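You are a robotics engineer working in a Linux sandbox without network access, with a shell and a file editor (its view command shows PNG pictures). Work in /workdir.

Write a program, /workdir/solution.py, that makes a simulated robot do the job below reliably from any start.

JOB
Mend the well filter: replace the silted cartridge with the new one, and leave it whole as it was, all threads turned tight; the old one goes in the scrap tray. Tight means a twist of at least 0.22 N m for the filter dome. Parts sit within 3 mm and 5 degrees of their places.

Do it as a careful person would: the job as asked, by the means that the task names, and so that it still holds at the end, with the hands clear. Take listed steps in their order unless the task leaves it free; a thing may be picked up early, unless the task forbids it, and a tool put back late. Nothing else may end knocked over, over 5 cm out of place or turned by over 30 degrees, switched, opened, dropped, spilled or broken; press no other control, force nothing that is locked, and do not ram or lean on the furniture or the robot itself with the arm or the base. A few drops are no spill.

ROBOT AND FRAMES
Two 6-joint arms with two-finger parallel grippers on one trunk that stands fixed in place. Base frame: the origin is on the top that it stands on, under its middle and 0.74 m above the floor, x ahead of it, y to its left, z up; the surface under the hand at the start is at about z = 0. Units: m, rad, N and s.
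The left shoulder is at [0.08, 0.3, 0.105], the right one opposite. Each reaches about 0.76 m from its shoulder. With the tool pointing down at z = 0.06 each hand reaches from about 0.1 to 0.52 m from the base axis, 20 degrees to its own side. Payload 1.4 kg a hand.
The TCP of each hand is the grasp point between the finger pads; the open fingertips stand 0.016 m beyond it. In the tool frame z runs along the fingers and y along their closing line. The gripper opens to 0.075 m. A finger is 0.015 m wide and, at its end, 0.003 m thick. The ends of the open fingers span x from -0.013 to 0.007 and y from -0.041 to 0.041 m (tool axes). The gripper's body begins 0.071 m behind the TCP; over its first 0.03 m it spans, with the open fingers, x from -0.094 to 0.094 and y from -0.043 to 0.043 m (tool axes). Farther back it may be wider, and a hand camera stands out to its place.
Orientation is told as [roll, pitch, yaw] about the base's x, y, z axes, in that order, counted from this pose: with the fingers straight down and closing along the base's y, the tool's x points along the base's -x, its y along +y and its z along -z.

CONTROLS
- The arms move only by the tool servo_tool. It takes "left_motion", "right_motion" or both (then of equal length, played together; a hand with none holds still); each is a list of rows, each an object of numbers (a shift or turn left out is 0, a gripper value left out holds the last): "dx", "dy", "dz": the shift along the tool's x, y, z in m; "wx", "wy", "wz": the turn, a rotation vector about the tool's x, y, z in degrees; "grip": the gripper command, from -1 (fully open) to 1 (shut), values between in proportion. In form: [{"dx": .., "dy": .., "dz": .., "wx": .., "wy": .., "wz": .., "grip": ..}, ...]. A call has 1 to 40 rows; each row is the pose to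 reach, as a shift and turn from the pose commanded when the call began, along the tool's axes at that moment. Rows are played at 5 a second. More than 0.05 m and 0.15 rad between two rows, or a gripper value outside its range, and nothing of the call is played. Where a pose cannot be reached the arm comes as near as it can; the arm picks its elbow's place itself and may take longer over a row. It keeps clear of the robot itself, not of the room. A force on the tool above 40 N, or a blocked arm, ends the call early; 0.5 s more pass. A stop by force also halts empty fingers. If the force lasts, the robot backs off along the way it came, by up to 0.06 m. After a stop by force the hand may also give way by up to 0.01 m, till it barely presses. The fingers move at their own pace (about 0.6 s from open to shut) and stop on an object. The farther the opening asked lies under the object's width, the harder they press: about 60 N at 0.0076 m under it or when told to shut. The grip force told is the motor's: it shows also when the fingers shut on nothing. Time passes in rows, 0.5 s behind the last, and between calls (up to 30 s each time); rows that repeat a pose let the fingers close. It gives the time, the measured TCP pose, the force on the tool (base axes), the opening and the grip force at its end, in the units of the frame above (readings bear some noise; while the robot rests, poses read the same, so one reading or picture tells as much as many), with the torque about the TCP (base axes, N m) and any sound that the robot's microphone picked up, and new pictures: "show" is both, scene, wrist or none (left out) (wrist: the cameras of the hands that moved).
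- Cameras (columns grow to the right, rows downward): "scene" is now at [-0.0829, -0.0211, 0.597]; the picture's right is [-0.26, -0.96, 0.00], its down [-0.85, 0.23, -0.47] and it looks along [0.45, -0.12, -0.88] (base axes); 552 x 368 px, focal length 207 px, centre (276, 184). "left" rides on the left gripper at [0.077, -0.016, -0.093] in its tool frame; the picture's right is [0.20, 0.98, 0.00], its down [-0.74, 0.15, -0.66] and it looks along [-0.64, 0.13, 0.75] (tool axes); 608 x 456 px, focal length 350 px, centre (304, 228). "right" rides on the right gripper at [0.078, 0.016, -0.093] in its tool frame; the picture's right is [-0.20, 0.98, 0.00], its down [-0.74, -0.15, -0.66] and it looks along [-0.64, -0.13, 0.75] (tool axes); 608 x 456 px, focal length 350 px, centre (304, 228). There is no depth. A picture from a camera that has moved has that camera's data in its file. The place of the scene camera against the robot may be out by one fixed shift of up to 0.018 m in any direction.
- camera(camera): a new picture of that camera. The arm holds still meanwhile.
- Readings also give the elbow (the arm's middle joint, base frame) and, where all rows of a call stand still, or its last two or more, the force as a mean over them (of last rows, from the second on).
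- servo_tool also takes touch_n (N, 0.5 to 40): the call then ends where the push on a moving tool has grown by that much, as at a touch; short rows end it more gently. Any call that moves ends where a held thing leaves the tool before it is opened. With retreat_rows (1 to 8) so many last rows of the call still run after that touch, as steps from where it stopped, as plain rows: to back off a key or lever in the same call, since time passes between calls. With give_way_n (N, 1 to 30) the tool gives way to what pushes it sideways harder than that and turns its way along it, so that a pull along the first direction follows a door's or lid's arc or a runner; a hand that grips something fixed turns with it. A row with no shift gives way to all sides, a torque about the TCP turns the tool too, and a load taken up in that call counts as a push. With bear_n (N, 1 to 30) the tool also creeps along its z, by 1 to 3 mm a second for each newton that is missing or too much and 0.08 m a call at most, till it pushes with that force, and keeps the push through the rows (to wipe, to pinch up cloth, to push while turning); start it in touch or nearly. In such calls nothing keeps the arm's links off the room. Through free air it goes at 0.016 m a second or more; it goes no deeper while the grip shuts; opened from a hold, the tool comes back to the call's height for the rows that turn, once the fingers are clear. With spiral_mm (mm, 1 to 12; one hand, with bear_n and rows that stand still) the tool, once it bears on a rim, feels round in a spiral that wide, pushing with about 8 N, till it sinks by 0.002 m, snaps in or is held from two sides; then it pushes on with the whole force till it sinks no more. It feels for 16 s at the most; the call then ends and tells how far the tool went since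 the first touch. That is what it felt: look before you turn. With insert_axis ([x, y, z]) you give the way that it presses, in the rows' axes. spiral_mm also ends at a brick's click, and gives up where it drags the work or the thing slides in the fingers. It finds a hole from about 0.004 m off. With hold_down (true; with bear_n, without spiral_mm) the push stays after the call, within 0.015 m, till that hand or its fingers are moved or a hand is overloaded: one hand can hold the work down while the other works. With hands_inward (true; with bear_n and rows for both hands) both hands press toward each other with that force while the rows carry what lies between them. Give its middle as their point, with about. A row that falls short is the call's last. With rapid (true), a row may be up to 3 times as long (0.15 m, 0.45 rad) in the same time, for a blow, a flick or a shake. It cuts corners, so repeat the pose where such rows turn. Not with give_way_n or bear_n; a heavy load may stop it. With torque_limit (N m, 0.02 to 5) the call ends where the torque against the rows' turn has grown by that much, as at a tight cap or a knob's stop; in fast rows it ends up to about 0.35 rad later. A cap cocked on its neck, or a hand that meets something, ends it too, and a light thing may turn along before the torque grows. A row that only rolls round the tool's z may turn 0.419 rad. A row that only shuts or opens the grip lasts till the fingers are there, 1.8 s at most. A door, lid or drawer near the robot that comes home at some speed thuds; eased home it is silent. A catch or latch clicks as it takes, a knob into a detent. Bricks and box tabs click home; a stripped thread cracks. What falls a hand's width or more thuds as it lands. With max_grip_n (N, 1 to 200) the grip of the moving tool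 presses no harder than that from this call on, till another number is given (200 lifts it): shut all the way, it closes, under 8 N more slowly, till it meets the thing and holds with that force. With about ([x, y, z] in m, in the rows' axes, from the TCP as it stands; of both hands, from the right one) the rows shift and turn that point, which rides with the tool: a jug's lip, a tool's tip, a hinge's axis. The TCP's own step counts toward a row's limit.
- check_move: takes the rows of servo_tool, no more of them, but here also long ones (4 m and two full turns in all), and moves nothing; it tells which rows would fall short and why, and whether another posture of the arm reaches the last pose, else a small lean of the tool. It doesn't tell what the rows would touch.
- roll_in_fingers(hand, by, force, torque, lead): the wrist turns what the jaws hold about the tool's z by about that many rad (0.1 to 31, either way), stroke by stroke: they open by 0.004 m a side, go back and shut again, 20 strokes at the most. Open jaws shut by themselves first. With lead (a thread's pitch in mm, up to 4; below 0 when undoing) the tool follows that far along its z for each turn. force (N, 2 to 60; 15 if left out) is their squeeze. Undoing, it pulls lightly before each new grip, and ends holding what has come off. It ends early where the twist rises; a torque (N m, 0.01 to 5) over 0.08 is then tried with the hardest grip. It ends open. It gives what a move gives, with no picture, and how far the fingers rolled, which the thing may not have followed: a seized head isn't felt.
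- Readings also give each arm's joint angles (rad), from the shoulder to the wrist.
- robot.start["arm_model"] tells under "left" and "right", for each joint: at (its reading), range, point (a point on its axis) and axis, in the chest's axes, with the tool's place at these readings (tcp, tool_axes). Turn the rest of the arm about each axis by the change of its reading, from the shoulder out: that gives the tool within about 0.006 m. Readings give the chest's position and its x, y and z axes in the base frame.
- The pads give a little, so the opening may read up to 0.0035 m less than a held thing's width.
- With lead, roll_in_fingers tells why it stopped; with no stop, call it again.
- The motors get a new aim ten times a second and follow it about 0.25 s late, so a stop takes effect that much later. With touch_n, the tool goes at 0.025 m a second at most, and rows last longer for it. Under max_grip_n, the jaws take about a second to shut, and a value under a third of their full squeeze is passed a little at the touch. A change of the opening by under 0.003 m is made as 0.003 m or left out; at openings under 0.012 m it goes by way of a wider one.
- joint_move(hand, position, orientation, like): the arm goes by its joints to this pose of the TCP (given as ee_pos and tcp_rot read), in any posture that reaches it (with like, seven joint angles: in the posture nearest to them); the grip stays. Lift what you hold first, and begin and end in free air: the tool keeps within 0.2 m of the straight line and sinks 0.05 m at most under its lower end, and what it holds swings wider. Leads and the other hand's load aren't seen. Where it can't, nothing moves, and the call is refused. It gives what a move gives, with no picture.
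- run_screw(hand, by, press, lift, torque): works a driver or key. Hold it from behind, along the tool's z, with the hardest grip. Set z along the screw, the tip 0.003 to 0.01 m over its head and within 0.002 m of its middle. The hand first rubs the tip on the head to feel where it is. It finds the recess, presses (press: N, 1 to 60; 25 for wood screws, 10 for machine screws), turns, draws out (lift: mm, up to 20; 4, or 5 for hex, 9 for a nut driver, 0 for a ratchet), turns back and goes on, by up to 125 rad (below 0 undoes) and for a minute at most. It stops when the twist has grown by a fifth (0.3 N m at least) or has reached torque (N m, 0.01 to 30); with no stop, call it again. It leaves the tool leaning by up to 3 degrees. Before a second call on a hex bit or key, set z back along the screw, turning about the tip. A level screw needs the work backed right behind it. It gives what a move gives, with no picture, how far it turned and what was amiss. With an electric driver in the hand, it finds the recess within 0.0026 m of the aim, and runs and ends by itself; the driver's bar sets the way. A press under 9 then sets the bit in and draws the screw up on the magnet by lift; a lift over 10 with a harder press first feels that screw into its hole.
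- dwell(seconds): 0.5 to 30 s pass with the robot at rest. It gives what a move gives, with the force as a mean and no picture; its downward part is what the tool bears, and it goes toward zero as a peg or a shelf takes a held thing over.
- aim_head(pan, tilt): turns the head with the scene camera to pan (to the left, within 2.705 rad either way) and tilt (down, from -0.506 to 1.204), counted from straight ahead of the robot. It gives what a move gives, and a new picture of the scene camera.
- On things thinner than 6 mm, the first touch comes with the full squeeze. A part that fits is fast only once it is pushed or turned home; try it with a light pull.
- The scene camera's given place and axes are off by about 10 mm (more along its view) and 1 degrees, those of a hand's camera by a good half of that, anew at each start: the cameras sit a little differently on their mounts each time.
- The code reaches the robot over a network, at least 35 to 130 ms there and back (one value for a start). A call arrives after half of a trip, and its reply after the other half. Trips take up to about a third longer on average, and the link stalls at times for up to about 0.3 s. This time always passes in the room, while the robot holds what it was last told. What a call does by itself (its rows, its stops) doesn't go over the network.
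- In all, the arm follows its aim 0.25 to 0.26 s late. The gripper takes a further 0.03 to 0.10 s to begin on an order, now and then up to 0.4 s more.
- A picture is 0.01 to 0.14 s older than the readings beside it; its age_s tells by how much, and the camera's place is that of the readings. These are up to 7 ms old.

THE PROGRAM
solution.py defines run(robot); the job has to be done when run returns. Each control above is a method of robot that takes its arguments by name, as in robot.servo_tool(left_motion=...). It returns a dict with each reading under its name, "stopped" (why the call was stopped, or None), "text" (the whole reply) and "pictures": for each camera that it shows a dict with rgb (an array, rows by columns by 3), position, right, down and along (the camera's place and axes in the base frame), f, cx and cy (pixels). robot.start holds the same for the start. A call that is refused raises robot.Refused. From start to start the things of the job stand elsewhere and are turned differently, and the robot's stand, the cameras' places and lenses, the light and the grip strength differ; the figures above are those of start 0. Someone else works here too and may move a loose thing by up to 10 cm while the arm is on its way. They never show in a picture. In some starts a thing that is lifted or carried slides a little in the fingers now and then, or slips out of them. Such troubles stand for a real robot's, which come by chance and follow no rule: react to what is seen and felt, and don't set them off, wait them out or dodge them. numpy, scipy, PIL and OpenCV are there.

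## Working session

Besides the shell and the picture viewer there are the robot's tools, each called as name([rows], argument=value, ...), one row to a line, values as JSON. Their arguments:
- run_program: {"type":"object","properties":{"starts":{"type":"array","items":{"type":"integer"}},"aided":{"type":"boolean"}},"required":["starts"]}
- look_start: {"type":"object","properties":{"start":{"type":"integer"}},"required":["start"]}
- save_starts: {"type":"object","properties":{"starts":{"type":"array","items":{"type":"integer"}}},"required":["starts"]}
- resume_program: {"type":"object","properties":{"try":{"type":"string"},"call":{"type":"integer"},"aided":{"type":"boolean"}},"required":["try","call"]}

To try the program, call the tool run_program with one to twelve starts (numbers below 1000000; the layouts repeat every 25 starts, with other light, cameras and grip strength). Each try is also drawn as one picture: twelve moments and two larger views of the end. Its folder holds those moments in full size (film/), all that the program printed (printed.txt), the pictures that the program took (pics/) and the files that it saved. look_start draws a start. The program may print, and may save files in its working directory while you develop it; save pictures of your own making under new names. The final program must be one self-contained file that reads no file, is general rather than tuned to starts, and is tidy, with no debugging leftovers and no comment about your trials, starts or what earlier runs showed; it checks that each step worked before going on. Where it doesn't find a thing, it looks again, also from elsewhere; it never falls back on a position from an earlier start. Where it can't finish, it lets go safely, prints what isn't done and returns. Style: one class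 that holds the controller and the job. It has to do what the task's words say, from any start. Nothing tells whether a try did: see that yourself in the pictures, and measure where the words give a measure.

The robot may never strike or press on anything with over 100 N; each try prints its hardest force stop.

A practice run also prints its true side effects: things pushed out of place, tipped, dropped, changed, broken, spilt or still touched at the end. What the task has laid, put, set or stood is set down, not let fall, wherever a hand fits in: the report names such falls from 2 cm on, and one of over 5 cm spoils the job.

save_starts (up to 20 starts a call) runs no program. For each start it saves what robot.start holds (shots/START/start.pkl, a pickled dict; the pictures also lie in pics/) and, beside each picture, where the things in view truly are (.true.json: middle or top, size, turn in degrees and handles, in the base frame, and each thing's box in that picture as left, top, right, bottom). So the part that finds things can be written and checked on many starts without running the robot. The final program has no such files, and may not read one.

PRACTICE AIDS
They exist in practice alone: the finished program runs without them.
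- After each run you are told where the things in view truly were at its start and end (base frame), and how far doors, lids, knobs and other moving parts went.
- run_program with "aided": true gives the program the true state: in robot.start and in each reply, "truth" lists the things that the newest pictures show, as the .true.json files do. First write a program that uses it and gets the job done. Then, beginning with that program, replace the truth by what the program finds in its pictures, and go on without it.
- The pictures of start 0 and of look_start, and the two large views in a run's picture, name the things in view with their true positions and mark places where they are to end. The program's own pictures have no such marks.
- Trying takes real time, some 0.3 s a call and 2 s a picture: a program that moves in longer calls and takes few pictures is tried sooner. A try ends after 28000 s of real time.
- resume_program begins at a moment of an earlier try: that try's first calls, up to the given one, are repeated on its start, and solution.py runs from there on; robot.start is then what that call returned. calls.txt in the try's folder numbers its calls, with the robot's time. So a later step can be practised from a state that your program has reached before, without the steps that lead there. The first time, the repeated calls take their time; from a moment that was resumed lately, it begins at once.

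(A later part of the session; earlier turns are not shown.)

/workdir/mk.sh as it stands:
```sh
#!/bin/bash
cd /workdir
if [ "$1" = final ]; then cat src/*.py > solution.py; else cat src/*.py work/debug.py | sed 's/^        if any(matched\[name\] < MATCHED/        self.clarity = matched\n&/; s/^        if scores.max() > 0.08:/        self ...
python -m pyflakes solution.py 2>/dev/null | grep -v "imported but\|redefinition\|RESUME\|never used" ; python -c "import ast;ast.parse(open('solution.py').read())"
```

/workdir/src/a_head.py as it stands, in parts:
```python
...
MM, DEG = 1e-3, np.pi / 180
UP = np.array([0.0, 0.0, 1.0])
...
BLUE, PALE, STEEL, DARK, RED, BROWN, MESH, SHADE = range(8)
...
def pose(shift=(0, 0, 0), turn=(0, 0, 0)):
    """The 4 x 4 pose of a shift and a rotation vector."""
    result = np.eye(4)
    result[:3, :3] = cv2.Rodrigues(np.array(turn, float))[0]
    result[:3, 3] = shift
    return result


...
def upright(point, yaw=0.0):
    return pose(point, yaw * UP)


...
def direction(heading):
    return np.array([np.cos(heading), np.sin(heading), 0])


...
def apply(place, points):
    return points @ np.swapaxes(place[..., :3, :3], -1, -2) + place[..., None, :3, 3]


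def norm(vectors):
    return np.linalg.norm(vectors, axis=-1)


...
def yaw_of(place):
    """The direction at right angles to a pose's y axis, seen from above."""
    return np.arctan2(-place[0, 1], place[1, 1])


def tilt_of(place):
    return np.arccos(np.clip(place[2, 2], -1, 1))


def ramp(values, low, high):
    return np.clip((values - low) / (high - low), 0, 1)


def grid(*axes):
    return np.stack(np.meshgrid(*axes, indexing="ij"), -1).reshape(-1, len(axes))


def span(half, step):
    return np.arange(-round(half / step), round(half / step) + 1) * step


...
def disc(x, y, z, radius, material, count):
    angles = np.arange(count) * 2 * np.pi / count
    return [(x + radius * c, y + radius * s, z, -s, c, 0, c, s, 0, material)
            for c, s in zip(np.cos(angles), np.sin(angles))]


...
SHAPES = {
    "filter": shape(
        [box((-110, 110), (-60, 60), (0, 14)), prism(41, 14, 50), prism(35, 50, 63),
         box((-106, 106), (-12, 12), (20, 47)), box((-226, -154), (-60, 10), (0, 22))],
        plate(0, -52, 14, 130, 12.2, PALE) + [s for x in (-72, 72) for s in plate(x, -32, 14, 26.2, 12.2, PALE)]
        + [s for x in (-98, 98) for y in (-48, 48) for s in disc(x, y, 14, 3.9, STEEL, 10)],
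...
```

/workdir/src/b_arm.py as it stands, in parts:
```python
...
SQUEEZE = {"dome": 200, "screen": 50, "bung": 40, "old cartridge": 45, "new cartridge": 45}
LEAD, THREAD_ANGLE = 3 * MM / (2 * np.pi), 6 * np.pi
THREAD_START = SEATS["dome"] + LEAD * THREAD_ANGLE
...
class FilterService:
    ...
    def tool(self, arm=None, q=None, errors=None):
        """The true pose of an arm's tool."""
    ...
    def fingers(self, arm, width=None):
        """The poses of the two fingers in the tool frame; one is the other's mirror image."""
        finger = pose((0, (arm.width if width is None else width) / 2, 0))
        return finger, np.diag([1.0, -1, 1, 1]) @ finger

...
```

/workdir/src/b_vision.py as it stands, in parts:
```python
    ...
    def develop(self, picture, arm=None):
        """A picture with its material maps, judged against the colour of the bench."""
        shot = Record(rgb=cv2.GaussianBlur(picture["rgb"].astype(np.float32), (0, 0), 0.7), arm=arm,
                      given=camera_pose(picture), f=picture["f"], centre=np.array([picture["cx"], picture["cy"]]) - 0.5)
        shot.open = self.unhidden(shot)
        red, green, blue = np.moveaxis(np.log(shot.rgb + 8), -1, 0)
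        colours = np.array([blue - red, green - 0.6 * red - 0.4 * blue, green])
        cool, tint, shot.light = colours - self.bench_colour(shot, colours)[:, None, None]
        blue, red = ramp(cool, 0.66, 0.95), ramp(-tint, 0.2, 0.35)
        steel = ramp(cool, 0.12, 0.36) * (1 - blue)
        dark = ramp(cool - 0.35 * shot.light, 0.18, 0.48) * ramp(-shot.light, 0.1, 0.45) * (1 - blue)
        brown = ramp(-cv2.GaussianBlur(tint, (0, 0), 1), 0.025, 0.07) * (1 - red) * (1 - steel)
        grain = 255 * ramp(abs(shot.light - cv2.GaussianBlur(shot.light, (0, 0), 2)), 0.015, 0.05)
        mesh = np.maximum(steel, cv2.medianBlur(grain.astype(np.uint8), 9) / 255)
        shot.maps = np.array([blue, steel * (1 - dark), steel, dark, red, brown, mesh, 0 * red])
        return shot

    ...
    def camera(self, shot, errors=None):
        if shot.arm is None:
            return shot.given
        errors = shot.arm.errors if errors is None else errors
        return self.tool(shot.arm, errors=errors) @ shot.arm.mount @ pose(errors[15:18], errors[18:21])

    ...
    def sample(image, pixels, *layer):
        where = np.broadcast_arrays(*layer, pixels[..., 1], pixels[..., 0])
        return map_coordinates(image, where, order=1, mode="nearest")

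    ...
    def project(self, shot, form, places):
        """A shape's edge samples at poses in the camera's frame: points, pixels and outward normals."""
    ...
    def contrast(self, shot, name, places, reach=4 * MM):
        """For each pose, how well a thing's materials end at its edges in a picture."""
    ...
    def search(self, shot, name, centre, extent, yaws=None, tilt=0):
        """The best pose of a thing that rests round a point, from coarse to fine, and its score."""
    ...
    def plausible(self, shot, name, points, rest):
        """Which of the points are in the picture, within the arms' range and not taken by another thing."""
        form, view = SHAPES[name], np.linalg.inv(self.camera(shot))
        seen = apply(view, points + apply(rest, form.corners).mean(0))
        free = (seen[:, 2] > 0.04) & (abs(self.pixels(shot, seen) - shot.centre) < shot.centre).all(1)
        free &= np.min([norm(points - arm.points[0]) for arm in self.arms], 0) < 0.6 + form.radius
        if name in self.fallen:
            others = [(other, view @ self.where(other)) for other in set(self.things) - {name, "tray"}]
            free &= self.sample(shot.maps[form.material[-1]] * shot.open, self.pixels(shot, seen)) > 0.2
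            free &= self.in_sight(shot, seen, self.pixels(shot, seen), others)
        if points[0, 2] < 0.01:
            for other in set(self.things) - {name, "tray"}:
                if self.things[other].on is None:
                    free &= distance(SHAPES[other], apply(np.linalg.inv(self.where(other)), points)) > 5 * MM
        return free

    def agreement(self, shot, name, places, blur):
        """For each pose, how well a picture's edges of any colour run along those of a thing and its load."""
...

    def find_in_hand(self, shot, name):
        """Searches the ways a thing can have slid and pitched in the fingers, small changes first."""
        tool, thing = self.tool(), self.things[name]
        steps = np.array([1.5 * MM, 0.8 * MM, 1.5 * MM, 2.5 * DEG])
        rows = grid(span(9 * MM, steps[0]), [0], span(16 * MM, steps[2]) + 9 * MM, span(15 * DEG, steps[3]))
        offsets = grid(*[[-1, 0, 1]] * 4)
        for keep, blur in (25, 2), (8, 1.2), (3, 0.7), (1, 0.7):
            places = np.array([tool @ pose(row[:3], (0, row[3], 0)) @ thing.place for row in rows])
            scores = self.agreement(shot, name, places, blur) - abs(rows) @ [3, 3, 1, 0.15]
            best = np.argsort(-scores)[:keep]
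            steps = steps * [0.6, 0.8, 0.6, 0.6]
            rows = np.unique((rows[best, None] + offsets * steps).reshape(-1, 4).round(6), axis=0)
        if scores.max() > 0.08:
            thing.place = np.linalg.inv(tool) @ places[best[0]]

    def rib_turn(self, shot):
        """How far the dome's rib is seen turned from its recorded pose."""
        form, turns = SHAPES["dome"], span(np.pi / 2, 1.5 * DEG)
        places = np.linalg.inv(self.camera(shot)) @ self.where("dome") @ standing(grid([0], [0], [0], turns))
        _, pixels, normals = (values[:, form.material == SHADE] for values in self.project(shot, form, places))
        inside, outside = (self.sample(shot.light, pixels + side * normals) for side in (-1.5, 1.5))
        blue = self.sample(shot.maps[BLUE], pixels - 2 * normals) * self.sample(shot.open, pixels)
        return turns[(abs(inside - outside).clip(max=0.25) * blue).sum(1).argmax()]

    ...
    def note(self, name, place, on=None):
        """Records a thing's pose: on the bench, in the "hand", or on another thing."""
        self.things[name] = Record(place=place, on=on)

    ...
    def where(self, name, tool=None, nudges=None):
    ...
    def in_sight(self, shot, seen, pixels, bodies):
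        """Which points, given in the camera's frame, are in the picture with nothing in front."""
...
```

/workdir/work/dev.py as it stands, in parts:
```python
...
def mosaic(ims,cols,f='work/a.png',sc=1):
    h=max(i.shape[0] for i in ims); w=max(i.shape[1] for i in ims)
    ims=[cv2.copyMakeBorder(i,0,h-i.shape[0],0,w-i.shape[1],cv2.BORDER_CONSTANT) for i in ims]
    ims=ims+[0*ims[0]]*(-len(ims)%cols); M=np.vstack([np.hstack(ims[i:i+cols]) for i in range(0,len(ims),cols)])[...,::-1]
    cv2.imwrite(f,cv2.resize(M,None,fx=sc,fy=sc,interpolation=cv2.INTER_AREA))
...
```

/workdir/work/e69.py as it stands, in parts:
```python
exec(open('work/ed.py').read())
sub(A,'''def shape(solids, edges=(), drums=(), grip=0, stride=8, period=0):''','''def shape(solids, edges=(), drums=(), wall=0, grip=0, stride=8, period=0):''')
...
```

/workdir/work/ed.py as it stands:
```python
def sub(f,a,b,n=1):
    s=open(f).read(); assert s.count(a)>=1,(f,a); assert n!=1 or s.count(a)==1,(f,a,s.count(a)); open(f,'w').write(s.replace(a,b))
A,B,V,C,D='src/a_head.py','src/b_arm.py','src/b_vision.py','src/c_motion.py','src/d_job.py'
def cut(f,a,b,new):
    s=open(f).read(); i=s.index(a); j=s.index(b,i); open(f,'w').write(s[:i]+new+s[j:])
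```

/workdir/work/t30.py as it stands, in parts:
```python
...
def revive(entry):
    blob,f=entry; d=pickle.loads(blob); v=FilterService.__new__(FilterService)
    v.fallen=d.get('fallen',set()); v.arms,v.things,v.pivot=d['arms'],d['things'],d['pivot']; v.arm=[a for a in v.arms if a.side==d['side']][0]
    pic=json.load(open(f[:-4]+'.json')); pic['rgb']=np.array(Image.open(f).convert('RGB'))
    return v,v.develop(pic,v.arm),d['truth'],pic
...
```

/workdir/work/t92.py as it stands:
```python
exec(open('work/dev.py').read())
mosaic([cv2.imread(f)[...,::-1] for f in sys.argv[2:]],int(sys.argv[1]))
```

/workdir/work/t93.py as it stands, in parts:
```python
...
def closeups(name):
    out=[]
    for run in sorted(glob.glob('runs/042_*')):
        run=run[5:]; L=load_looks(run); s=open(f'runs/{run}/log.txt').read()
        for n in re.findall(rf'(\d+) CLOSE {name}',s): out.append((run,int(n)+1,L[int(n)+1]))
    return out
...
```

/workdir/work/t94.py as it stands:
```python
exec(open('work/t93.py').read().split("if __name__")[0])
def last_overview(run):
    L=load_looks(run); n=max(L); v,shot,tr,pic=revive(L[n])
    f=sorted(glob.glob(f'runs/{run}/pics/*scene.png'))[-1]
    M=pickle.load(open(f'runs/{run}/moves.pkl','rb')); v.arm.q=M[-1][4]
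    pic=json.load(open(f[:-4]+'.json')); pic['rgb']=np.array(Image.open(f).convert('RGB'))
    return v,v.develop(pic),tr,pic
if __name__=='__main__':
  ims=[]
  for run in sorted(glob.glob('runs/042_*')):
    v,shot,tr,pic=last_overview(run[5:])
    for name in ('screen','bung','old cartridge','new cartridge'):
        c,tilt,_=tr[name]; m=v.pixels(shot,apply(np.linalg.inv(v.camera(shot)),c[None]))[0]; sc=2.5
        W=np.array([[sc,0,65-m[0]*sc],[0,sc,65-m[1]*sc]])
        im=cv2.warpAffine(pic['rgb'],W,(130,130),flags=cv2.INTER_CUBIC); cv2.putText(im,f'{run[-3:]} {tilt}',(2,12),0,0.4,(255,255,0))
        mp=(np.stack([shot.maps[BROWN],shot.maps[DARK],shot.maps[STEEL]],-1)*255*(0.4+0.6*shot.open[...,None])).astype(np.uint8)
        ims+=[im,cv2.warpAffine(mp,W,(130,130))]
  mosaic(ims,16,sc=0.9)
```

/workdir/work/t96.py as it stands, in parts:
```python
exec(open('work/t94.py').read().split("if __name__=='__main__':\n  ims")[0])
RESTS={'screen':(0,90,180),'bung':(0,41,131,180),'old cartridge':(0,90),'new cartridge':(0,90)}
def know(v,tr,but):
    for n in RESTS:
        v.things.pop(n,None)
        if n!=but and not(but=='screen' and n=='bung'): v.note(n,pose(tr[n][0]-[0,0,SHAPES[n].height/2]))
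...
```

View /workdir/work/a.png

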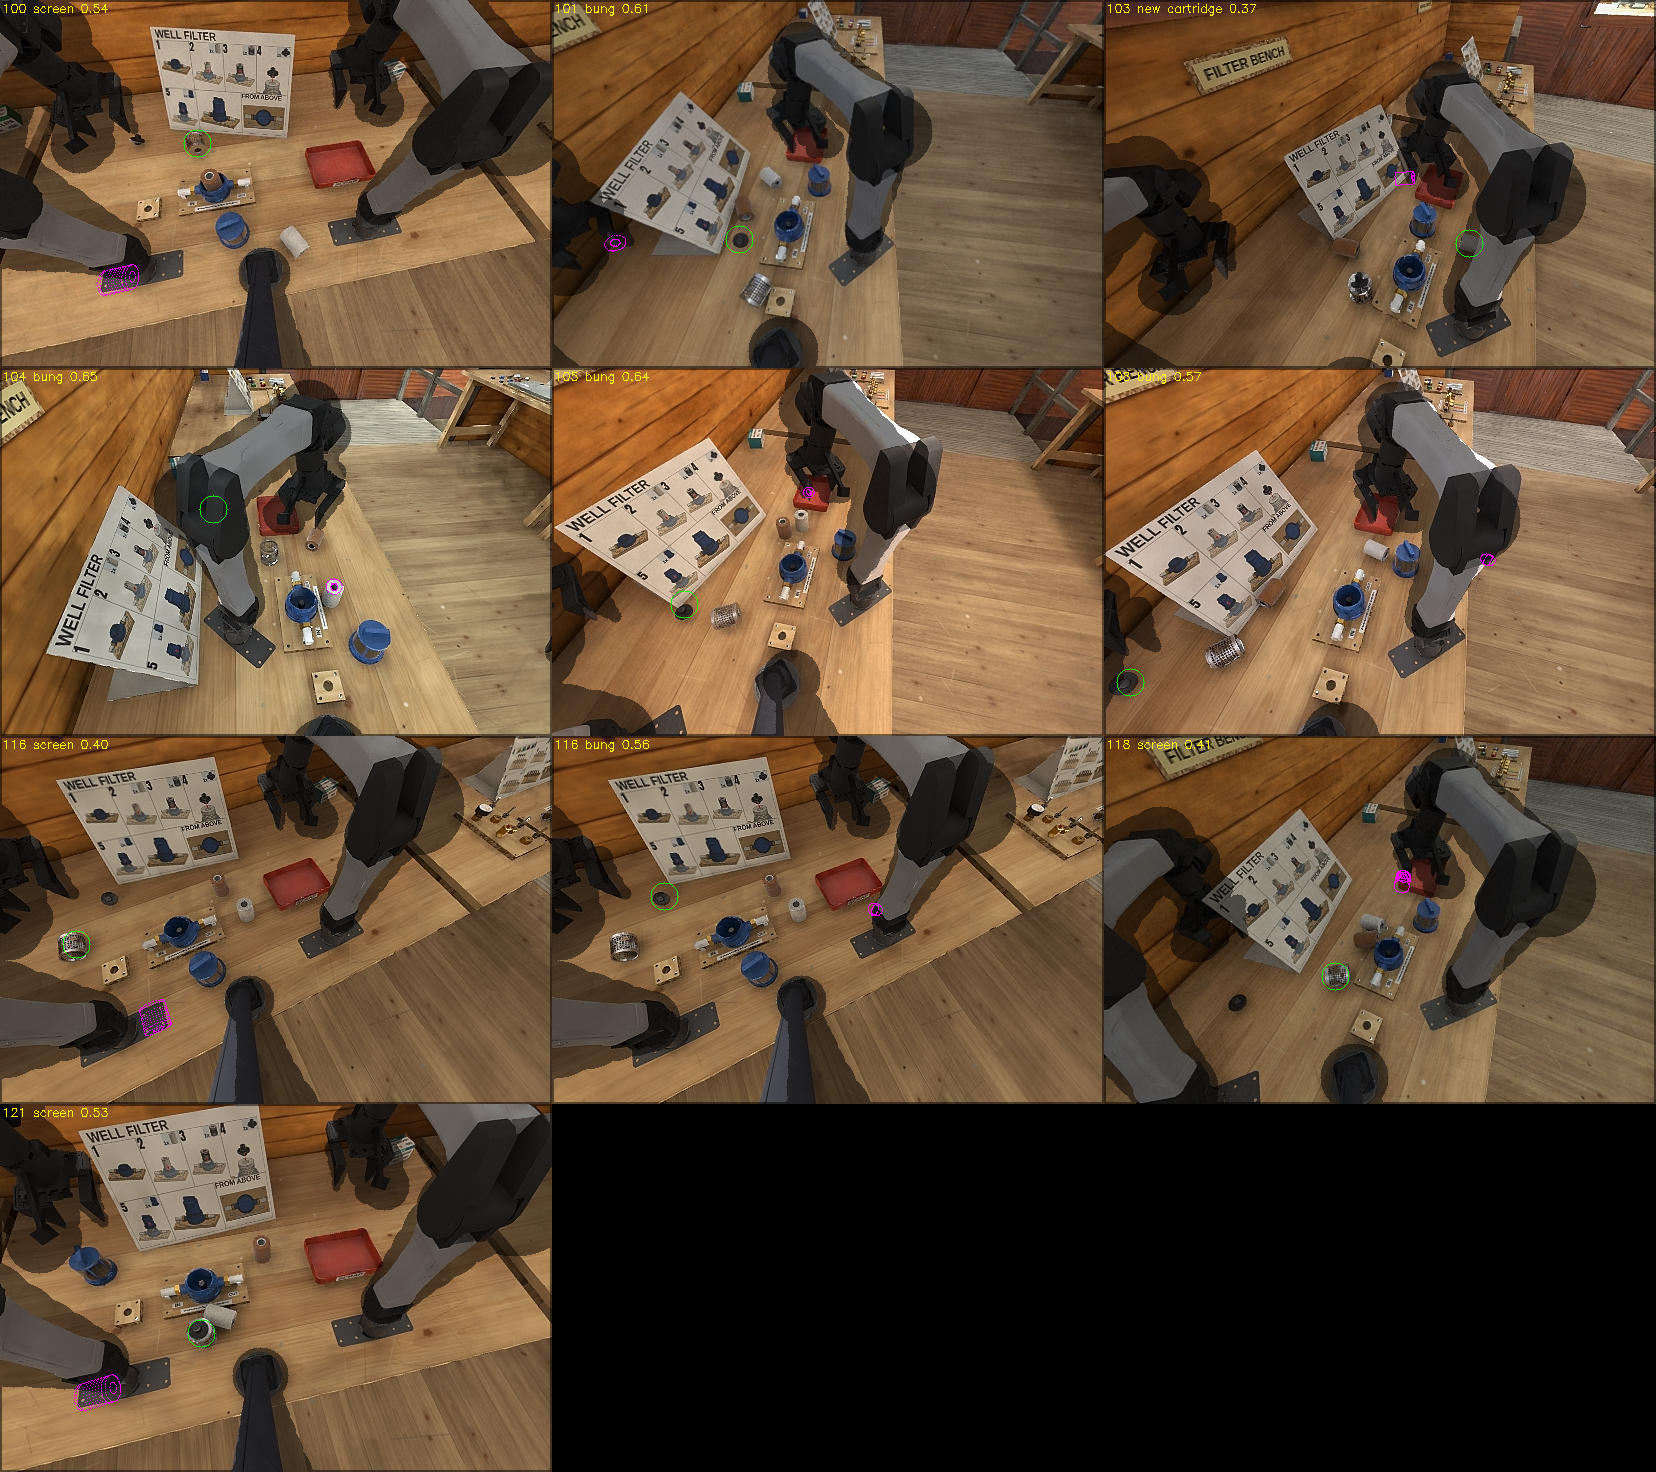

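```bash
cd /workdir; python - <<'E'
exec(open('work/ed.py').read())
cut(V,"        free &= np.min([norm(points - arm.points[0])","        if points[0, 2] < 0.01:",'''        away = np.min([norm(points - arm.points[0]) for arm in self.arms], 0)
        free &= away < 0.6 + form.radius
        if name in self.fallen:
            pixels = self.pixels(shot, seen)
            others = [(other, view @ self.where(other)) for other in set(self.things) - {name, "tray"}]
            likely = shot.maps[form.material[-1]] * cv2.erode(shot.open, np.ones((15, 15)))
            free &= (away > 0.16) & (self.sample(likely, pixels) > 0.2) & self.in_sight(shot, seen, pixels, others)
''')
cut(V,"    def find_in_hand(","    def rib_turn(",'''    def hone(self, shot, name, frame, rows, steps):
        """The pose of a thing that agrees best with a picture, and its score.

        Begins with rows of shifts and turns in a frame's axes, and goes on in ever finer steps; small changes win.
        """
        local, offsets = np.linalg.inv(frame) @ self.where(name), grid(*[[-1, 0, 1] if s else [0] for s in steps])
        for keep, blur in (25, 2), (8, 1.2), (3, 0.7), (1, 0.7):
            places = frame @ np.array([pose(row[:3], row[3:]) for row in rows]) @ local
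            scores = self.agreement(shot, name, places, blur) - abs(rows) @ [3, 3, 1, 0.15, 0.15, 0.15]
            best = np.argsort(-scores)[:keep]
            steps = np.multiply(steps, [0.6, 0.8, 0.6, 0.6, 0.6, 0.6])
            rows = np.unique((rows[best, None] + offsets * steps).reshape(-1, 6).round(6), axis=0)
        return places[best[0]], scores.max()

    def find_in_hand(self, shot, name):
        """Searches the ways a thing can have slid and pitched in the fingers."""
        step, turn = 1.5 * MM, 2.5 * DEG
        rows = grid(span(9 * MM, step), [0], span(16 * MM, step) + 9 * MM, [0], span(15 * DEG, turn), [0])
        place, score = self.hone(shot, name, self.tool(), rows, [step, 0.8 * MM, step, 0, turn, 0])
        if score > 0.08:
            self.note(name, np.linalg.inv(self.tool()) @ place, "hand")

''')
E
sed -i 's/s\/^        if scores.max() > 0.08:\/        self.score = scores.max()/s\/^        if score > 0.08:\/        self.score = score/' mk.sh
cat > work/t97.py <<'E'
exec(open('work/t96.py').read().split("if __name__=='__main__':\n  ims")[0])
def study(v,shot,name,centre):
    out=[]; form=SHAPES[name]
    for tilt in RESTS[name]:
        P,s=v.search(shot,name,centre,0.06,tilt=tilt)
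        flip=pose(form.height*UP,(0,np.pi,0))
        for Q in ([P,P@flip] if name=='screen' and tilt==90 else [P]):
            v.note(name,Q); frame=upright(apply(Q,form.height/2*UP[None])[0],yaw_of(Q))
            rows=grid(span(9*MM,1.5*MM),span(9*MM,1.5*MM),[0],[0],[0],span(16*DEG,4*DEG) if tilt%180 else [0])
            R,a=v.hone(shot,name,frame,rows,[1.5*MM,1.5*MM,0,0,0,4*DEG if tilt%180 else 0])
            c=v.contrast(shot,name,R[None])[0]
            out.append((a,s,c,tilt,R))
    return out
if __name__=='__main__':
  name=sys.argv[1]; ims=[]
  for run,n,e in closeups(name):
    v,shot,tr,pic=revive(e); c,tilt,_=tr[name]; v.fallen=set(RESTS); know(v,tr,name)
    if c[2]>0.055: continue
    t=time.time(); out=study(v,shot,name,c*[1,1,0]); a,s,cc,k,R=max(out,key=lambda o:o[0]+0.3*o[2]); m=apply(R,np.array([[0,0,SHAPES[name].height/2]]))[0]
    print(run[-3:],n,tilt,'>',k,f"d={norm(m-c)*1e3:.0f} yaw {yaw_of(R)/DEG:.0f}",' '.join(f"[{o[3]} a{o[0]:.2f} c{o[2]:.2f}]" for o in out),f"{time.time()-t:.0f}s")
    u=v.pixels(shot,apply(np.linalg.inv(v.camera(shot)),c[None]))[0]; d=norm(v.camera(shot)[:3,3]-c); sc=d/0.25*(1.3 if name!='bung' else 2.2)
    im=cv2.warpAffine(pic['rgb'],np.array([[sc,0,90-u[0]*sc],[0,sc,90-u[1]*sc]]),(180,180),flags=cv2.INTER_CUBIC)
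    for p in v.project(shot,SHAPES[name],(np.linalg.inv(v.camera(shot))@R)[None])[1][0]: cv2.circle(im,((p-u)*sc+90).round().astype(int),0,(0,255,0))
    cv2.putText(im,f'{run[-3:]} {n} {tilt}>{k}',(2,12),0,0.4,(255,255,0)); ims.append(im)
  mosaic(ims,9,f'work/{name[:3]}.png')
E
python work/t97.py screen > work/o1.txt & python work/t97.py bung > work/o2.txt; wait; cat work/o1.txt work/o2.txt;  python work/t92.py 1 work/scr.png work/bun.png
```

```text
100 200 90 > 90 d=2 yaw -167 [0 a0.03 c0.24] [90 a0.23 c0.11] [90 a0.21 c0.16] [180 a0.04 c0.27] 2s
101 194 90 > 90 d=1 yaw 116 [0 a0.06 c0.36] [90 a0.14 c0.49] [90 a0.27 c0.22] [180 a0.05 c0.28] 2s
101 197 90 > 90 d=2 yaw 116 [0 a0.06 c0.42] [90 a0.26 c0.55] [90 a0.31 c0.32] [180 a0.04 c0.32] 2s
101 200 90 > 90 d=1 yaw 117 [0 a0.10 c0.40] [90 a0.26 c0.52] [90 a0.24 c0.23] [180 a0.05 c0.37] 2s
103 188 0 > 0 d=1 yaw -0 [0 a0.35 c0.85] [90 a0.15 c0.62] [90 a0.14 c0.39] [180 a0.21 c0.50] 2s
103 191 0 > 0 d=2 yaw -0 [0 a0.25 c0.90] [90 a0.09 c0.58] [90 a0.06 c0.50] [180 a0.21 c0.60] 2s
103 194 0 > 0 d=1 yaw -0 [0 a0.26 c0.96] [90 a0.11 c0.64] [90 a0.10 c0.50] [180 a0.24 c0.74] 2s
104 199 180 > 0 d=3 yaw -0 [0 a0.24 c0.80] [90 a0.13 c0.63] [90 a0.18 c0.55] [180 a0.25 c0.73] 1s
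104 202 180 > 180 d=1 yaw -0 [0 a0.20 c0.86] [90 a0.09 c0.55] [90 a0.09 c0.49] [180 a0.25 c0.74] 1s
104 205 180 > 0 d=2 yaw -0 [0 a0.23 c0.91] [90 a0.11 c0.60] [90 a0.10 c0.60] [180 a0.19 c0.80] 2s
105 189 90 > 90 d=5 yaw -106 [0 a0.07 c0.42] [90 a0.24 c0.24] [90 a0.22 c0.43] [180 a0.04 c0.27] 1s
105 192 90 > 90 d=5 yaw 74 [0 a0.10 c0.49] [90 a0.26 c0.50] [90 a0.20 c0.31] [180 a0.05 c0.45] 1s
105 195 90 > 90 d=4 yaw 75 [0 a0.06 c0.39] [90 a0.26 c0.58] [90 a0.25 c0.34] [180 a0.03 c0.31] 2s
108 183 90 > 90 d=2 yaw -110 [0 a0.11 c0.47] [90 a0.27 c0.70] [90 a0.25 c0.68] [180 a0.10 c0.51] 2s
108 186 90 > 90 d=6 yaw 95 [0 a0.04 c0.29] [90 a0.28 c0.49] [90 a0.28 c0.48] [180 a0.10 c0.32] 2s
108 189 90 > 90 d=2 yaw -82 [0 a0.05 c0.63] [90 a0.15 c0.79] [90 a0.15 c0.69] [180 a0.06 c0.53] 1s
110 197 0 > 0 d=1 yaw -0 [0 a0.23 c0.79] [90 a0.14 c0.49] [90 a0.15 c0.43] [180 a0.24 c0.54] 2s
110 200 0 > 0 d=1 yaw -0 [0 a0.23 c0.93] [90 a0.09 c0.62] [90 a0.10 c0.41] [180 a0.21 c0.74] 1s
110 203 0 > 0 d=2 yaw -0 [0 a0.26 c0.83] [90 a0.09 c0.29] [90 a0.09 c0.20] [180 a0.18 c0.66] 1s
112 195 180 > 0 d=4 yaw -0 [0 a0.28 c0.82] [90 a0.17 c0.70] [90 a0.19 c0.62] [180 a0.22 c0.74] 2s
112 198 180 > 0 d=3 yaw -0 [0 a0.25 c0.90] [90 a0.13 c0.52] [90 a0.13 c0.56] [180 a0.19 c0.78] 1s
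112 201 180 > 180 d=1 yaw -0 [0 a0.19 c0.92] [90 a0.09 c0.45] [90 a0.12 c0.57] [180 a0.23 c0.81] 2s
116 211 90 > 90 d=3 yaw -177 [0 a0.06 c0.28] [90 a0.22 c0.46] [90 a0.25 c0.45] [180 a0.07 c0.38] 2s
118 198 90 > 90 d=2 yaw -102 [0 a0.06 c0.47] [90 a0.29 c0.65] [90 a0.26 c0.64] [180 a0.07 c0.33] 2s
118 201 90 > 90 d=1 yaw 77 [0 a0.08 c0.45] [90 a0.29 c0.76] [90 a0.24 c0.67] [180 a0.08 c0.44] 2s
118 204 90 > 90 d=1 yaw 78 [0 a0.07 c0.42] [90 a0.27 c0.78] [90 a0.27 c0.73] [180 a0.06 c0.41] 2s
121 208 0 > 0 d=2 yaw -0 [0 a0.21 c0.65] [90 a0.12 c0.42] [90 a0.11 c0.35] [180 a0.14 c0.42] 2s
121 211 0 > 0 d=2 yaw -0 [0 a0.20 c0.70] [90 a0.12 c0.45] [90 a0.09 c0.41] [180 a0.13 c0.50] 2s
121 214 0 > 0 d=11 yaw -0 [0 a0.13 c0.36] [90 a0.14 c0.29] [90 a0.07 c0.31] [180 a0.10 c0.44] 2s
123 188 0 > 0 d=3 yaw -0 [0 a0.25 c0.76] [90 a0.15 c0.44] [90 a0.12 c0.36] [180 a0.28 c0.66] 2s
100 203 41 > 41 d=2 yaw -41 [0 a0.11 c0.35] [41 a0.44 c0.77] [131 a0.41 c0.64] [180 a0.16 c0.34] 1s
101 203 41 > 41 d=1 yaw 159 [0 a0.18 c0.45] [41 a0.39 c0.57] [131 a0.35 c0.33] [180 a0.23 c0.52] 1s
101 206 41 > 41 d=78 yaw -169 [0 a0.13 c0.41] [41 a0.41 c0.54] [131 a0.31 c0.59] [180 a0.14 c0.48] 1s
101 209 41 > 41 d=1 yaw 162 [0 a0.15 c0.57] [41 a0.45 c0.74] [131 a0.23 c0.58] [180 a0.21 c0.56] 1s
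104 208 41 > 41 d=3 yaw 124 [0 a0.23 c0.53] [41 a0.45 c0.73] [131 a0.27 c0.62] [180 a0.22 c0.54] 1s
104 211 41 > 41 d=2 yaw 126 [0 a0.17 c0.50] [41 a0.39 c0.65] [131 a0.22 c0.56] [180 a0.18 c0.59] 1s
104 214 41 > 41 d=2 yaw 126 [0 a0.23 c0.56] [41 a0.46 c0.70] [131 a0.28 c0.56] [180 a0.20 c0.45] 1s
105 198 0 > 0 d=9 yaw -0 [0 a0.44 c0.62] [41 a0.28 c0.50] [131 a0.29 c0.52] [180 a0.32 c0.61] 1s
105 201 0 > 0 d=7 yaw -0 [0 a0.36 c0.49] [41 a0.15 c0.40] [131 a0.14 c0.48] [180 a0.32 c0.47] 1s
105 204 0 > 0 d=5 yaw -0 [0 a0.35 c0.51] [41 a0.32 c0.55] [131 a0.15 c0.43] [180 a0.32 c0.50] 1s
108 192 131 > 131 d=4 yaw 21 [0 a0.16 c0.42] [41 a0.43 c0.42] [131 a0.41 c0.50] [180 a0.22 c0.43] 1s
112 204 41 > 41 d=6 yaw -46 [0 a0.29 c0.68] [41 a0.63 c0.77] [131 a0.40 c0.60] [180 a0.29 c0.64] 1s
112 207 41 > 41 d=3 yaw -45 [0 a0.28 c0.69] [41 a0.54 c0.78] [131 a0.31 c0.51] [180 a0.34 c0.64] 1s
112 210 41 > 41 d=3 yaw -45 [0 a0.10 c0.55] [41 a0.45 c0.72] [131 a0.33 c0.62] [180 a0.12 c0.33] 1s
116 214 41 > 41 d=6 yaw -165 [0 a0.18 c0.52] [41 a0.51 c0.62] [131 a0.43 c0.64] [180 a0.18 c0.51] 1s
118 207 0 > 0 d=2 yaw -0 [0 a0.45 c0.71] [41 a0.32 c0.63] [131 a0.33 c0.63] [180 a0.31 c0.64] 1s
```

View /workdir/work/a.png

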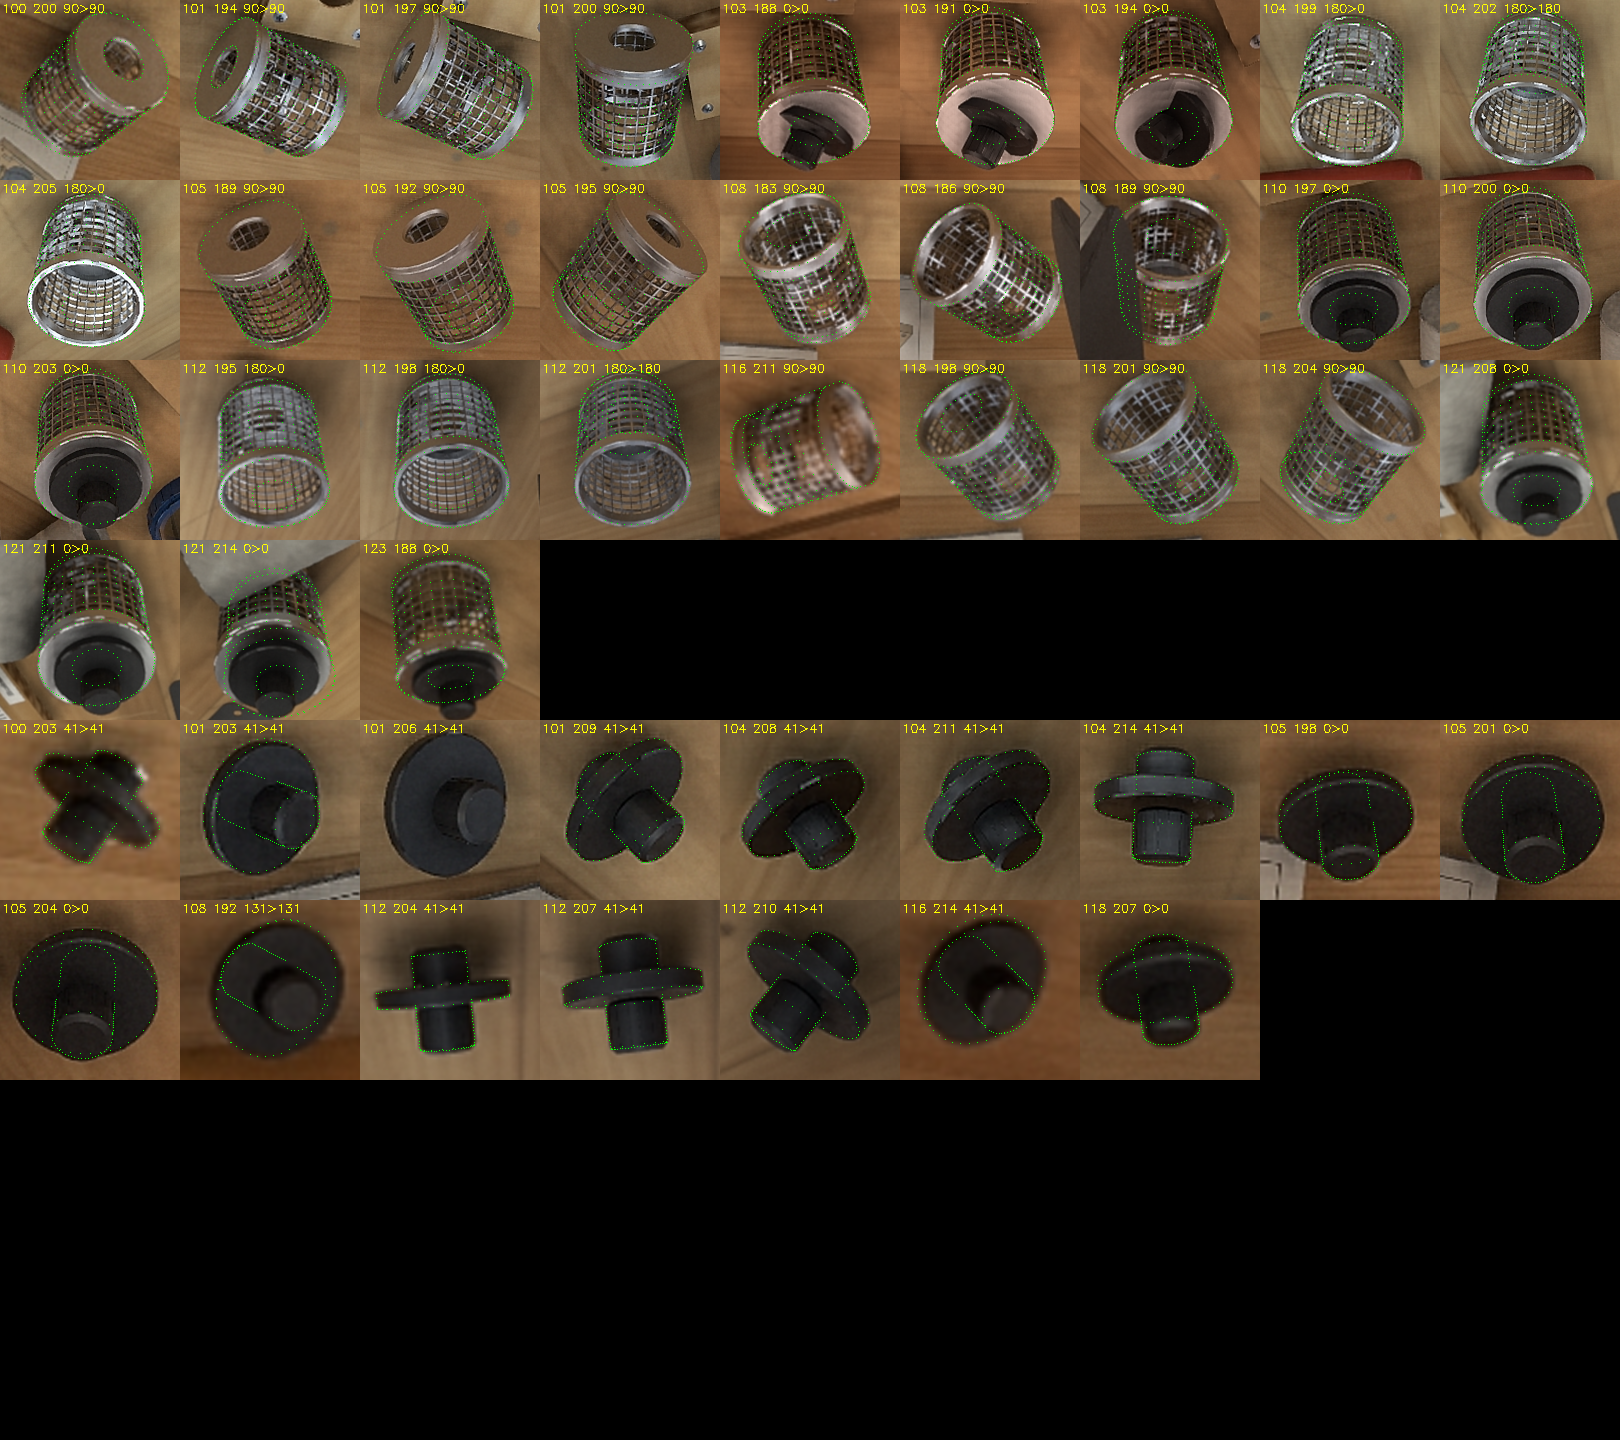

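```bash
cd /workdir; python - <<'E'
exec(open('work/ed.py').read())
sub(V,'''        mesh = np.maximum(steel, cv2.medianBlur(grain.astype(np.uint8), 9) / 255)
        shot.maps = np.array([blue, steel * (1 - dark), steel, dark, red, brown, mesh, 0 * red])
''','''        shot.wires = cv2.medianBlur(grain.astype(np.uint8), 9) / 255
        shot.maps = np.array([blue, steel * (1 - dark), steel, dark, red, brown, np.maximum(steel, shot.wires), 0 * red])
''')
sub(V,"    def rib_turn(",'''    def study(self, shot, name):
        """Finds in a close picture how a fallen part has come to rest; tells whether it is there."""
        before, middle, finds = self.where(name), SHAPES[name].height / 2 * UP, []
        for tilt in RESTS[name]:
            self.note(name, self.search(shot, name, apply(before, middle[None])[0] * [1, 1, 0], 0.05, tilt=tilt)[0])
            step, turn = 1.5 * MM, 4 * DEG
            rows = grid(span(9 * MM, step), span(9 * MM, step), [0], [0], [0], span(16 * DEG * (tilt % 180 > 0), turn))
            frame = upright(apply(self.where(name), middle[None])[0])
            place, score = self.hone(shot, name, frame, rows, [step, step, 0, 0, 0, turn * (tilt % 180 > 0)])
            finds.append((score + 0.3 * self.contrast(shot, name, place[None])[0], place))
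        score, place = max(finds, key=lambda found: found[0])
        self.score = [round(float(f[0]), 2) for f in finds]
        if name == "screen" and self.lid_evidence(shot, place) + 0.05 * place[:3, 2] @ before[:3, 2] < 0:
            place = place @ pose(2 * middle, (0, np.pi, 0))
        self.note(name, place if score > 0.25 else before)
        return score > 0.25

    def lid_evidence(self, shot, place):
        """How clearly the screen's lid is where a pose has it: wires show in the open end, but not in the lid."""
        back = np.linalg.inv(place) @ self.camera(shot)
        toward = back[:3, 3] - SHAPES["screen"].height / 2 * UP
        ring = np.array(disc(0, 0, 60 * (toward[2] > 0), 18.5, SHADE, 24))[:, :3] * MM
        wires = self.sample(shot.wires, self.pixels(shot, apply(np.linalg.inv(back), ring))).mean()
        return (0.6 - wires) * np.sign(toward[2]) * ramp(abs(toward[2]) / norm(toward), 0.3, 0.5)

    def rib_turn(''')
sub(B,"LEAD, THREAD_ANGLE",'''RESTS = {"screen": (0, 90), "bung": (0, 41, 131, 180), "old cartridge": (0, 90), "new cartridge": (0, 90)}
LEAD, THREAD_ANGLE''')
E
sed -i 's/^RESTS=.*//' work/t96.py
cat > work/t98.py <<'E'
exec(open('work/t96.py').read().split("if __name__=='__main__':\n  ims")[0])
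rng=np.random.default_rng(0)
for name in sys.argv[1:]:
  ims=[]; out=[]; neg=[]
  for run,n,e in closeups(name):
    v,shot,tr,pic=revive(e); c,tilt,_=tr[name]; v.fallen=set(RESTS); know(v,tr,name)
    if c[2]>0.055: continue
    v.note(name,upright(c*[1,1,0]+np.r_[rng.normal(0,0.012,2),0])); ok=v.study(shot,name); R=v.where(name); m=apply(R,np.array([[0,0,SHAPES[name].height/2]]))[0]
    out.append(f"{run[-3:]}/{n} {tilt}>{tilt_of(R)/DEG:.0f} d={norm(m-c)*1e3:.0f} y{yaw_of(R)/DEG:.0f} {v.score}"+(f" ev{v.lid_evidence(shot,R):.2f}" if name=='screen' else ''))
    a=rng.uniform(0,6.3); v.note(name,upright(c*[1,1,0]+0.13*direction(a))); v.study(shot,name); neg.append(max(v.score))
  print(name); print('\n'.join(' | '.join(out[i:i+3]) for i in range(0,len(out),3))); print('neg',sorted(neg)[::-1])
E
python work/t98.py screen bung > work/o1.txt & python work/t98.py "old cartridge" "new cartridge" > work/o2.txt; wait; cat work/o1.txt work/o2.txt
```

```text
screen
100/200 90>0 d=2 y-0 [0.11, 0.25] ev-0.06 | 101/194 90>90 d=1 y115 [0.17, 0.29] ev0.33 | 101/197 90>90 d=2 y116 [0.18, 0.43] ev0.19
101/200 90>90 d=1 y117 [0.22, 0.42] ev0.55 | 103/188 0>0 d=1 y-0 [0.61, 0.35] ev-0.02 | 103/191 0>0 d=2 y-0 [0.52, 0.26] ev0.04
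103/194 0>0 d=1 y-0 [0.55, 0.3] ev0.09 | 104/199 180>180 d=3 y-0 [0.48, 0.32] ev0.40 | 104/202 180>180 d=2 y-0 [0.46, 0.25] ev0.32
104/205 180>180 d=2 y-0 [0.51, 0.26] ev0.40 | 105/189 90>90 d=2 y-105 [0.2, 0.31] ev0.59 | 105/192 90>90 d=1 y-105 [0.25, 0.29] ev0.60
105/195 90>90 d=5 y74 [0.19, 0.44] ev0.19 | 108/183 90>90 d=1 y-110 [0.25, 0.49] ev0.40 | 108/186 90>90 d=6 y95 [0.13, 0.43] ev0.39
108/189 90>90 d=2 y-82 [0.16, 0.38] ev0.38 | 110/197 0>180 d=1 y-0 [0.46, 0.3] ev0.09 | 110/200 0>0 d=1 y-0 [0.51, 0.28] ev0.16
110/203 0>0 d=2 y-0 [0.51, 0.18] ev0.15 | 112/195 180>180 d=4 y-0 [0.53, 0.37] ev0.40 | 112/198 180>180 d=3 y-0 [0.53, 0.29] ev0.37
112/201 180>180 d=2 y-0 [0.47, 0.24] ev0.35 | 116/211 90>90 d=2 y179 [0.15, 0.36] ev0.20 | 118/198 90>90 d=1 y77 [0.2, 0.45] ev0.40
118/201 90>90 d=1 y77 [0.22, 0.53] ev0.37 | 118/204 90>90 d=1 y78 [0.19, 0.5] ev0.13 | 121/208 0>180 d=2 y-0 [0.4, 0.25] ev0.13
121/211 0>0 d=2 y-0 [0.4, 0.25] ev-0.01 | 121/214 0>0 d=14 y-0 [0.23, 0.23] ev0.22 | 123/188 0>180 d=3 y-0 [0.48, 0.28] ev0.15
neg [0.22, 0.21, 0.2, 0.14, 0.14, 0.14, 0.12, 0.12, 0.12, 0.11, 0.09, 0.09, 0.09, 0.09, 0.08, 0.07, 0.06, 0.06, 0.06, 0.03, 0.03, 0.02, 0.02, 0.02, 0.01, 0.01, -0.0, -0.0, 0.0, -0.01]
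bung
100/203 41>41 d=2 y-41 [0.22, 0.67, 0.6, 0.26] | 101/203 41>41 d=2 y158 [0.31, 0.56, 0.46, 0.38] | 101/206 41>131 d=2 y-32 [0.26, 0.47, 0.48, 0.29]
101/209 41>41 d=1 y162 [0.32, 0.66, 0.42, 0.38] | 104/208 41>41 d=3 y124 [0.39, 0.68, 0.45, 0.38] | 104/211 41>41 d=2 y126 [0.32, 0.6, 0.39, 0.36]
104/214 41>41 d=2 y126 [0.39, 0.66, 0.45, 0.33] | 105/198 0>0 d=9 y-0 [0.63, 0.44, 0.39, 0.51] | 105/201 0>0 d=7 y-0 [0.51, 0.26, 0.26, 0.47]
105/204 0>0 d=5 y-0 [0.49, 0.49, 0.27, 0.46] | 108/192 131>131 d=3 y21 [0.29, 0.55, 0.57, 0.35] | 112/204 41>41 d=6 y-46 [0.5, 0.86, 0.58, 0.49]
112/207 41>41 d=3 y-45 [0.49, 0.77, 0.44, 0.53] | 112/210 41>41 d=3 y-46 [0.26, 0.67, 0.52, 0.21] | 116/214 41>41 d=7 y-165 [0.33, 0.69, 0.63, 0.33]
118/207 0>0 d=2 y-0 [0.66, 0.52, 0.42, 0.51]
neg [0.58, 0.32, 0.3, 0.2, 0.19, 0.07, 0.07, 0.07, 0.06, 0.03, 0.02, 0.01, 0.01, 0.01, -0.0, -0.01]
old cartridge
101/212 90>90 d=2 y168 [0.11, 0.69] | 101/215 90>90 d=2 y168 [0.12, 0.6] | 101/218 90>90 d=2 y168 [0.1, 0.48]
103/206 90>90 d=2 y-125 [0.18, 0.77] | 103/209 90>90 d=3 y-125 [0.11, 0.55] | 103/212 90>90 d=2 y-125 [0.09, 0.59]
105/207 0>0 d=3 y-0 [0.8, 0.39] | 105/210 0>0 d=1 y-0 [0.75, 0.37] | 105/213 0>0 d=2 y-0 [0.69, 0.3]
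108/195 90>90 d=1 y-50 [0.13, 0.52] | 108/198 90>90 d=3 y-49 [0.07, 0.44] | 108/201 90>90 d=0 y-49 [0.15, 0.66]
110/215 0>0 d=1 y-0 [0.76, 0.42] | 110/218 0>0 d=1 y-0 [0.73, 0.35] | 110/221 0>0 d=1 y-0 [0.75, 0.33]
116/217 180>0 d=3 y-0 [0.72, 0.49] | 116/220 180>0 d=2 y-0 [0.66, 0.26] | 116/223 180>0 d=2 y-0 [0.61, 0.19]
118/210 107>90 d=12 y-97 [0.09, 0.27] | 118/213 107>90 d=12 y-101 [0.12, 0.31] | 118/216 107>90 d=13 y-114 [0.07, 0.34]
121/226 0>0 d=4 y-0 [0.74, 0.47] | 121/229 0>0 d=5 y-0 [0.72, 0.36] | 121/232 0>0 d=4 y-0 [0.71, 0.43]
123/194 0>0 d=26 y-0 [0.53, 0.39] | 123/197 0>0 d=24 y-0 [0.39, 0.31] | 123/200 0>0 d=21 y-0 [0.12, 0.18]
neg [0.13, 0.11, 0.11, 0.1, 0.1, 0.08, 0.06, 0.06, 0.04, 0.04, 0.04, 0.04, 0.04, 0.03, 0.03, 0.03, 0.03, 0.02, 0.02, 0.01, 0.01, -0.0, -0.0, -0.01, -0.01, -0.02, -0.02]
new cartridge
100/215 90>90 d=1 y-152 [0.19, 0.62] | 100/218 90>90 d=0 y-152 [0.15, 0.53] | 100/221 90>90 d=2 y27 [0.2, 0.55]
101/221 90>90 d=1 y-172 [0.31, 0.87] | 101/224 90>90 d=1 y-172 [0.25, 0.83] | 101/227 90>90 d=1 y-172 [0.11, 0.63]
103/215 90>90 d=1 y46 [0.16, 0.57] | 103/218 90>90 d=3 y-134 [0.13, 0.53] | 103/221 90>90 d=2 y-134 [0.11, 0.85]
104/226 0>0 d=59 y-0 [0.82, 0.38] | 104/229 0>0 d=60 y-0 [0.64, 0.21] | 104/232 0>0 d=59 y-0 [0.7, 0.32]
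105/216 0>0 d=2 y-0 [0.79, 0.47] | 105/219 0>0 d=2 y-0 [0.79, 0.38] | 105/222 0>0 d=1 y-0 [0.88, 0.42]
108/204 90>90 d=0 y-150 [0.13, 0.77] | 108/207 90>90 d=1 y-150 [0.18, 0.74] | 108/210 90>90 d=0 y-150 [0.18, 0.83]
110/224 90>90 d=0 y-138 [0.38, 0.78] | 110/227 90>90 d=2 y-138 [0.24, 0.67] | 110/230 90>90 d=1 y-138 [0.14, 0.58]
112/222 0>0 d=75 y-0 [0.78, 0.33] | 112/225 0>0 d=6 y-0 [0.07, 0.17] | 112/228 0>0 d=10 y-0 [0.11, 0.17]
116/226 0>0 d=1 y-0 [0.93, 0.51] | 116/229 0>0 d=2 y-0 [0.91, 0.43] | 116/232 0>0 d=2 y-0 [0.87, 0.44]
118/219 75>90 d=12 y-136 [0.2, 0.54] | 118/222 75>90 d=10 y-139 [0.13, 0.53] | 118/225 75>90 d=8 y31 [0.2, 0.5]
121/235 85>90 d=4 y-116 [0.3, 0.62] | 121/238 85>90 d=4 y-117 [0.28, 0.58] | 121/241 85>90 d=4 y-114 [0.2, 0.58]
123/203 0>0 d=3 y-0 [0.71, 0.36]
neg [0.26, 0.22, 0.18, 0.15, 0.15, 0.14, 0.13, 0.12, 0.12, 0.11, 0.11, 0.1, 0.09, 0.07, 0.06, 0.06, 0.05, 0.04, 0.03, 0.02, 0.02, 0.02, 0.02, 0.02, 0.01, 0.01, 0.01, -0.0, -0.0, -0.01, -0.02, -0.03, -0.03, -0.04]
```

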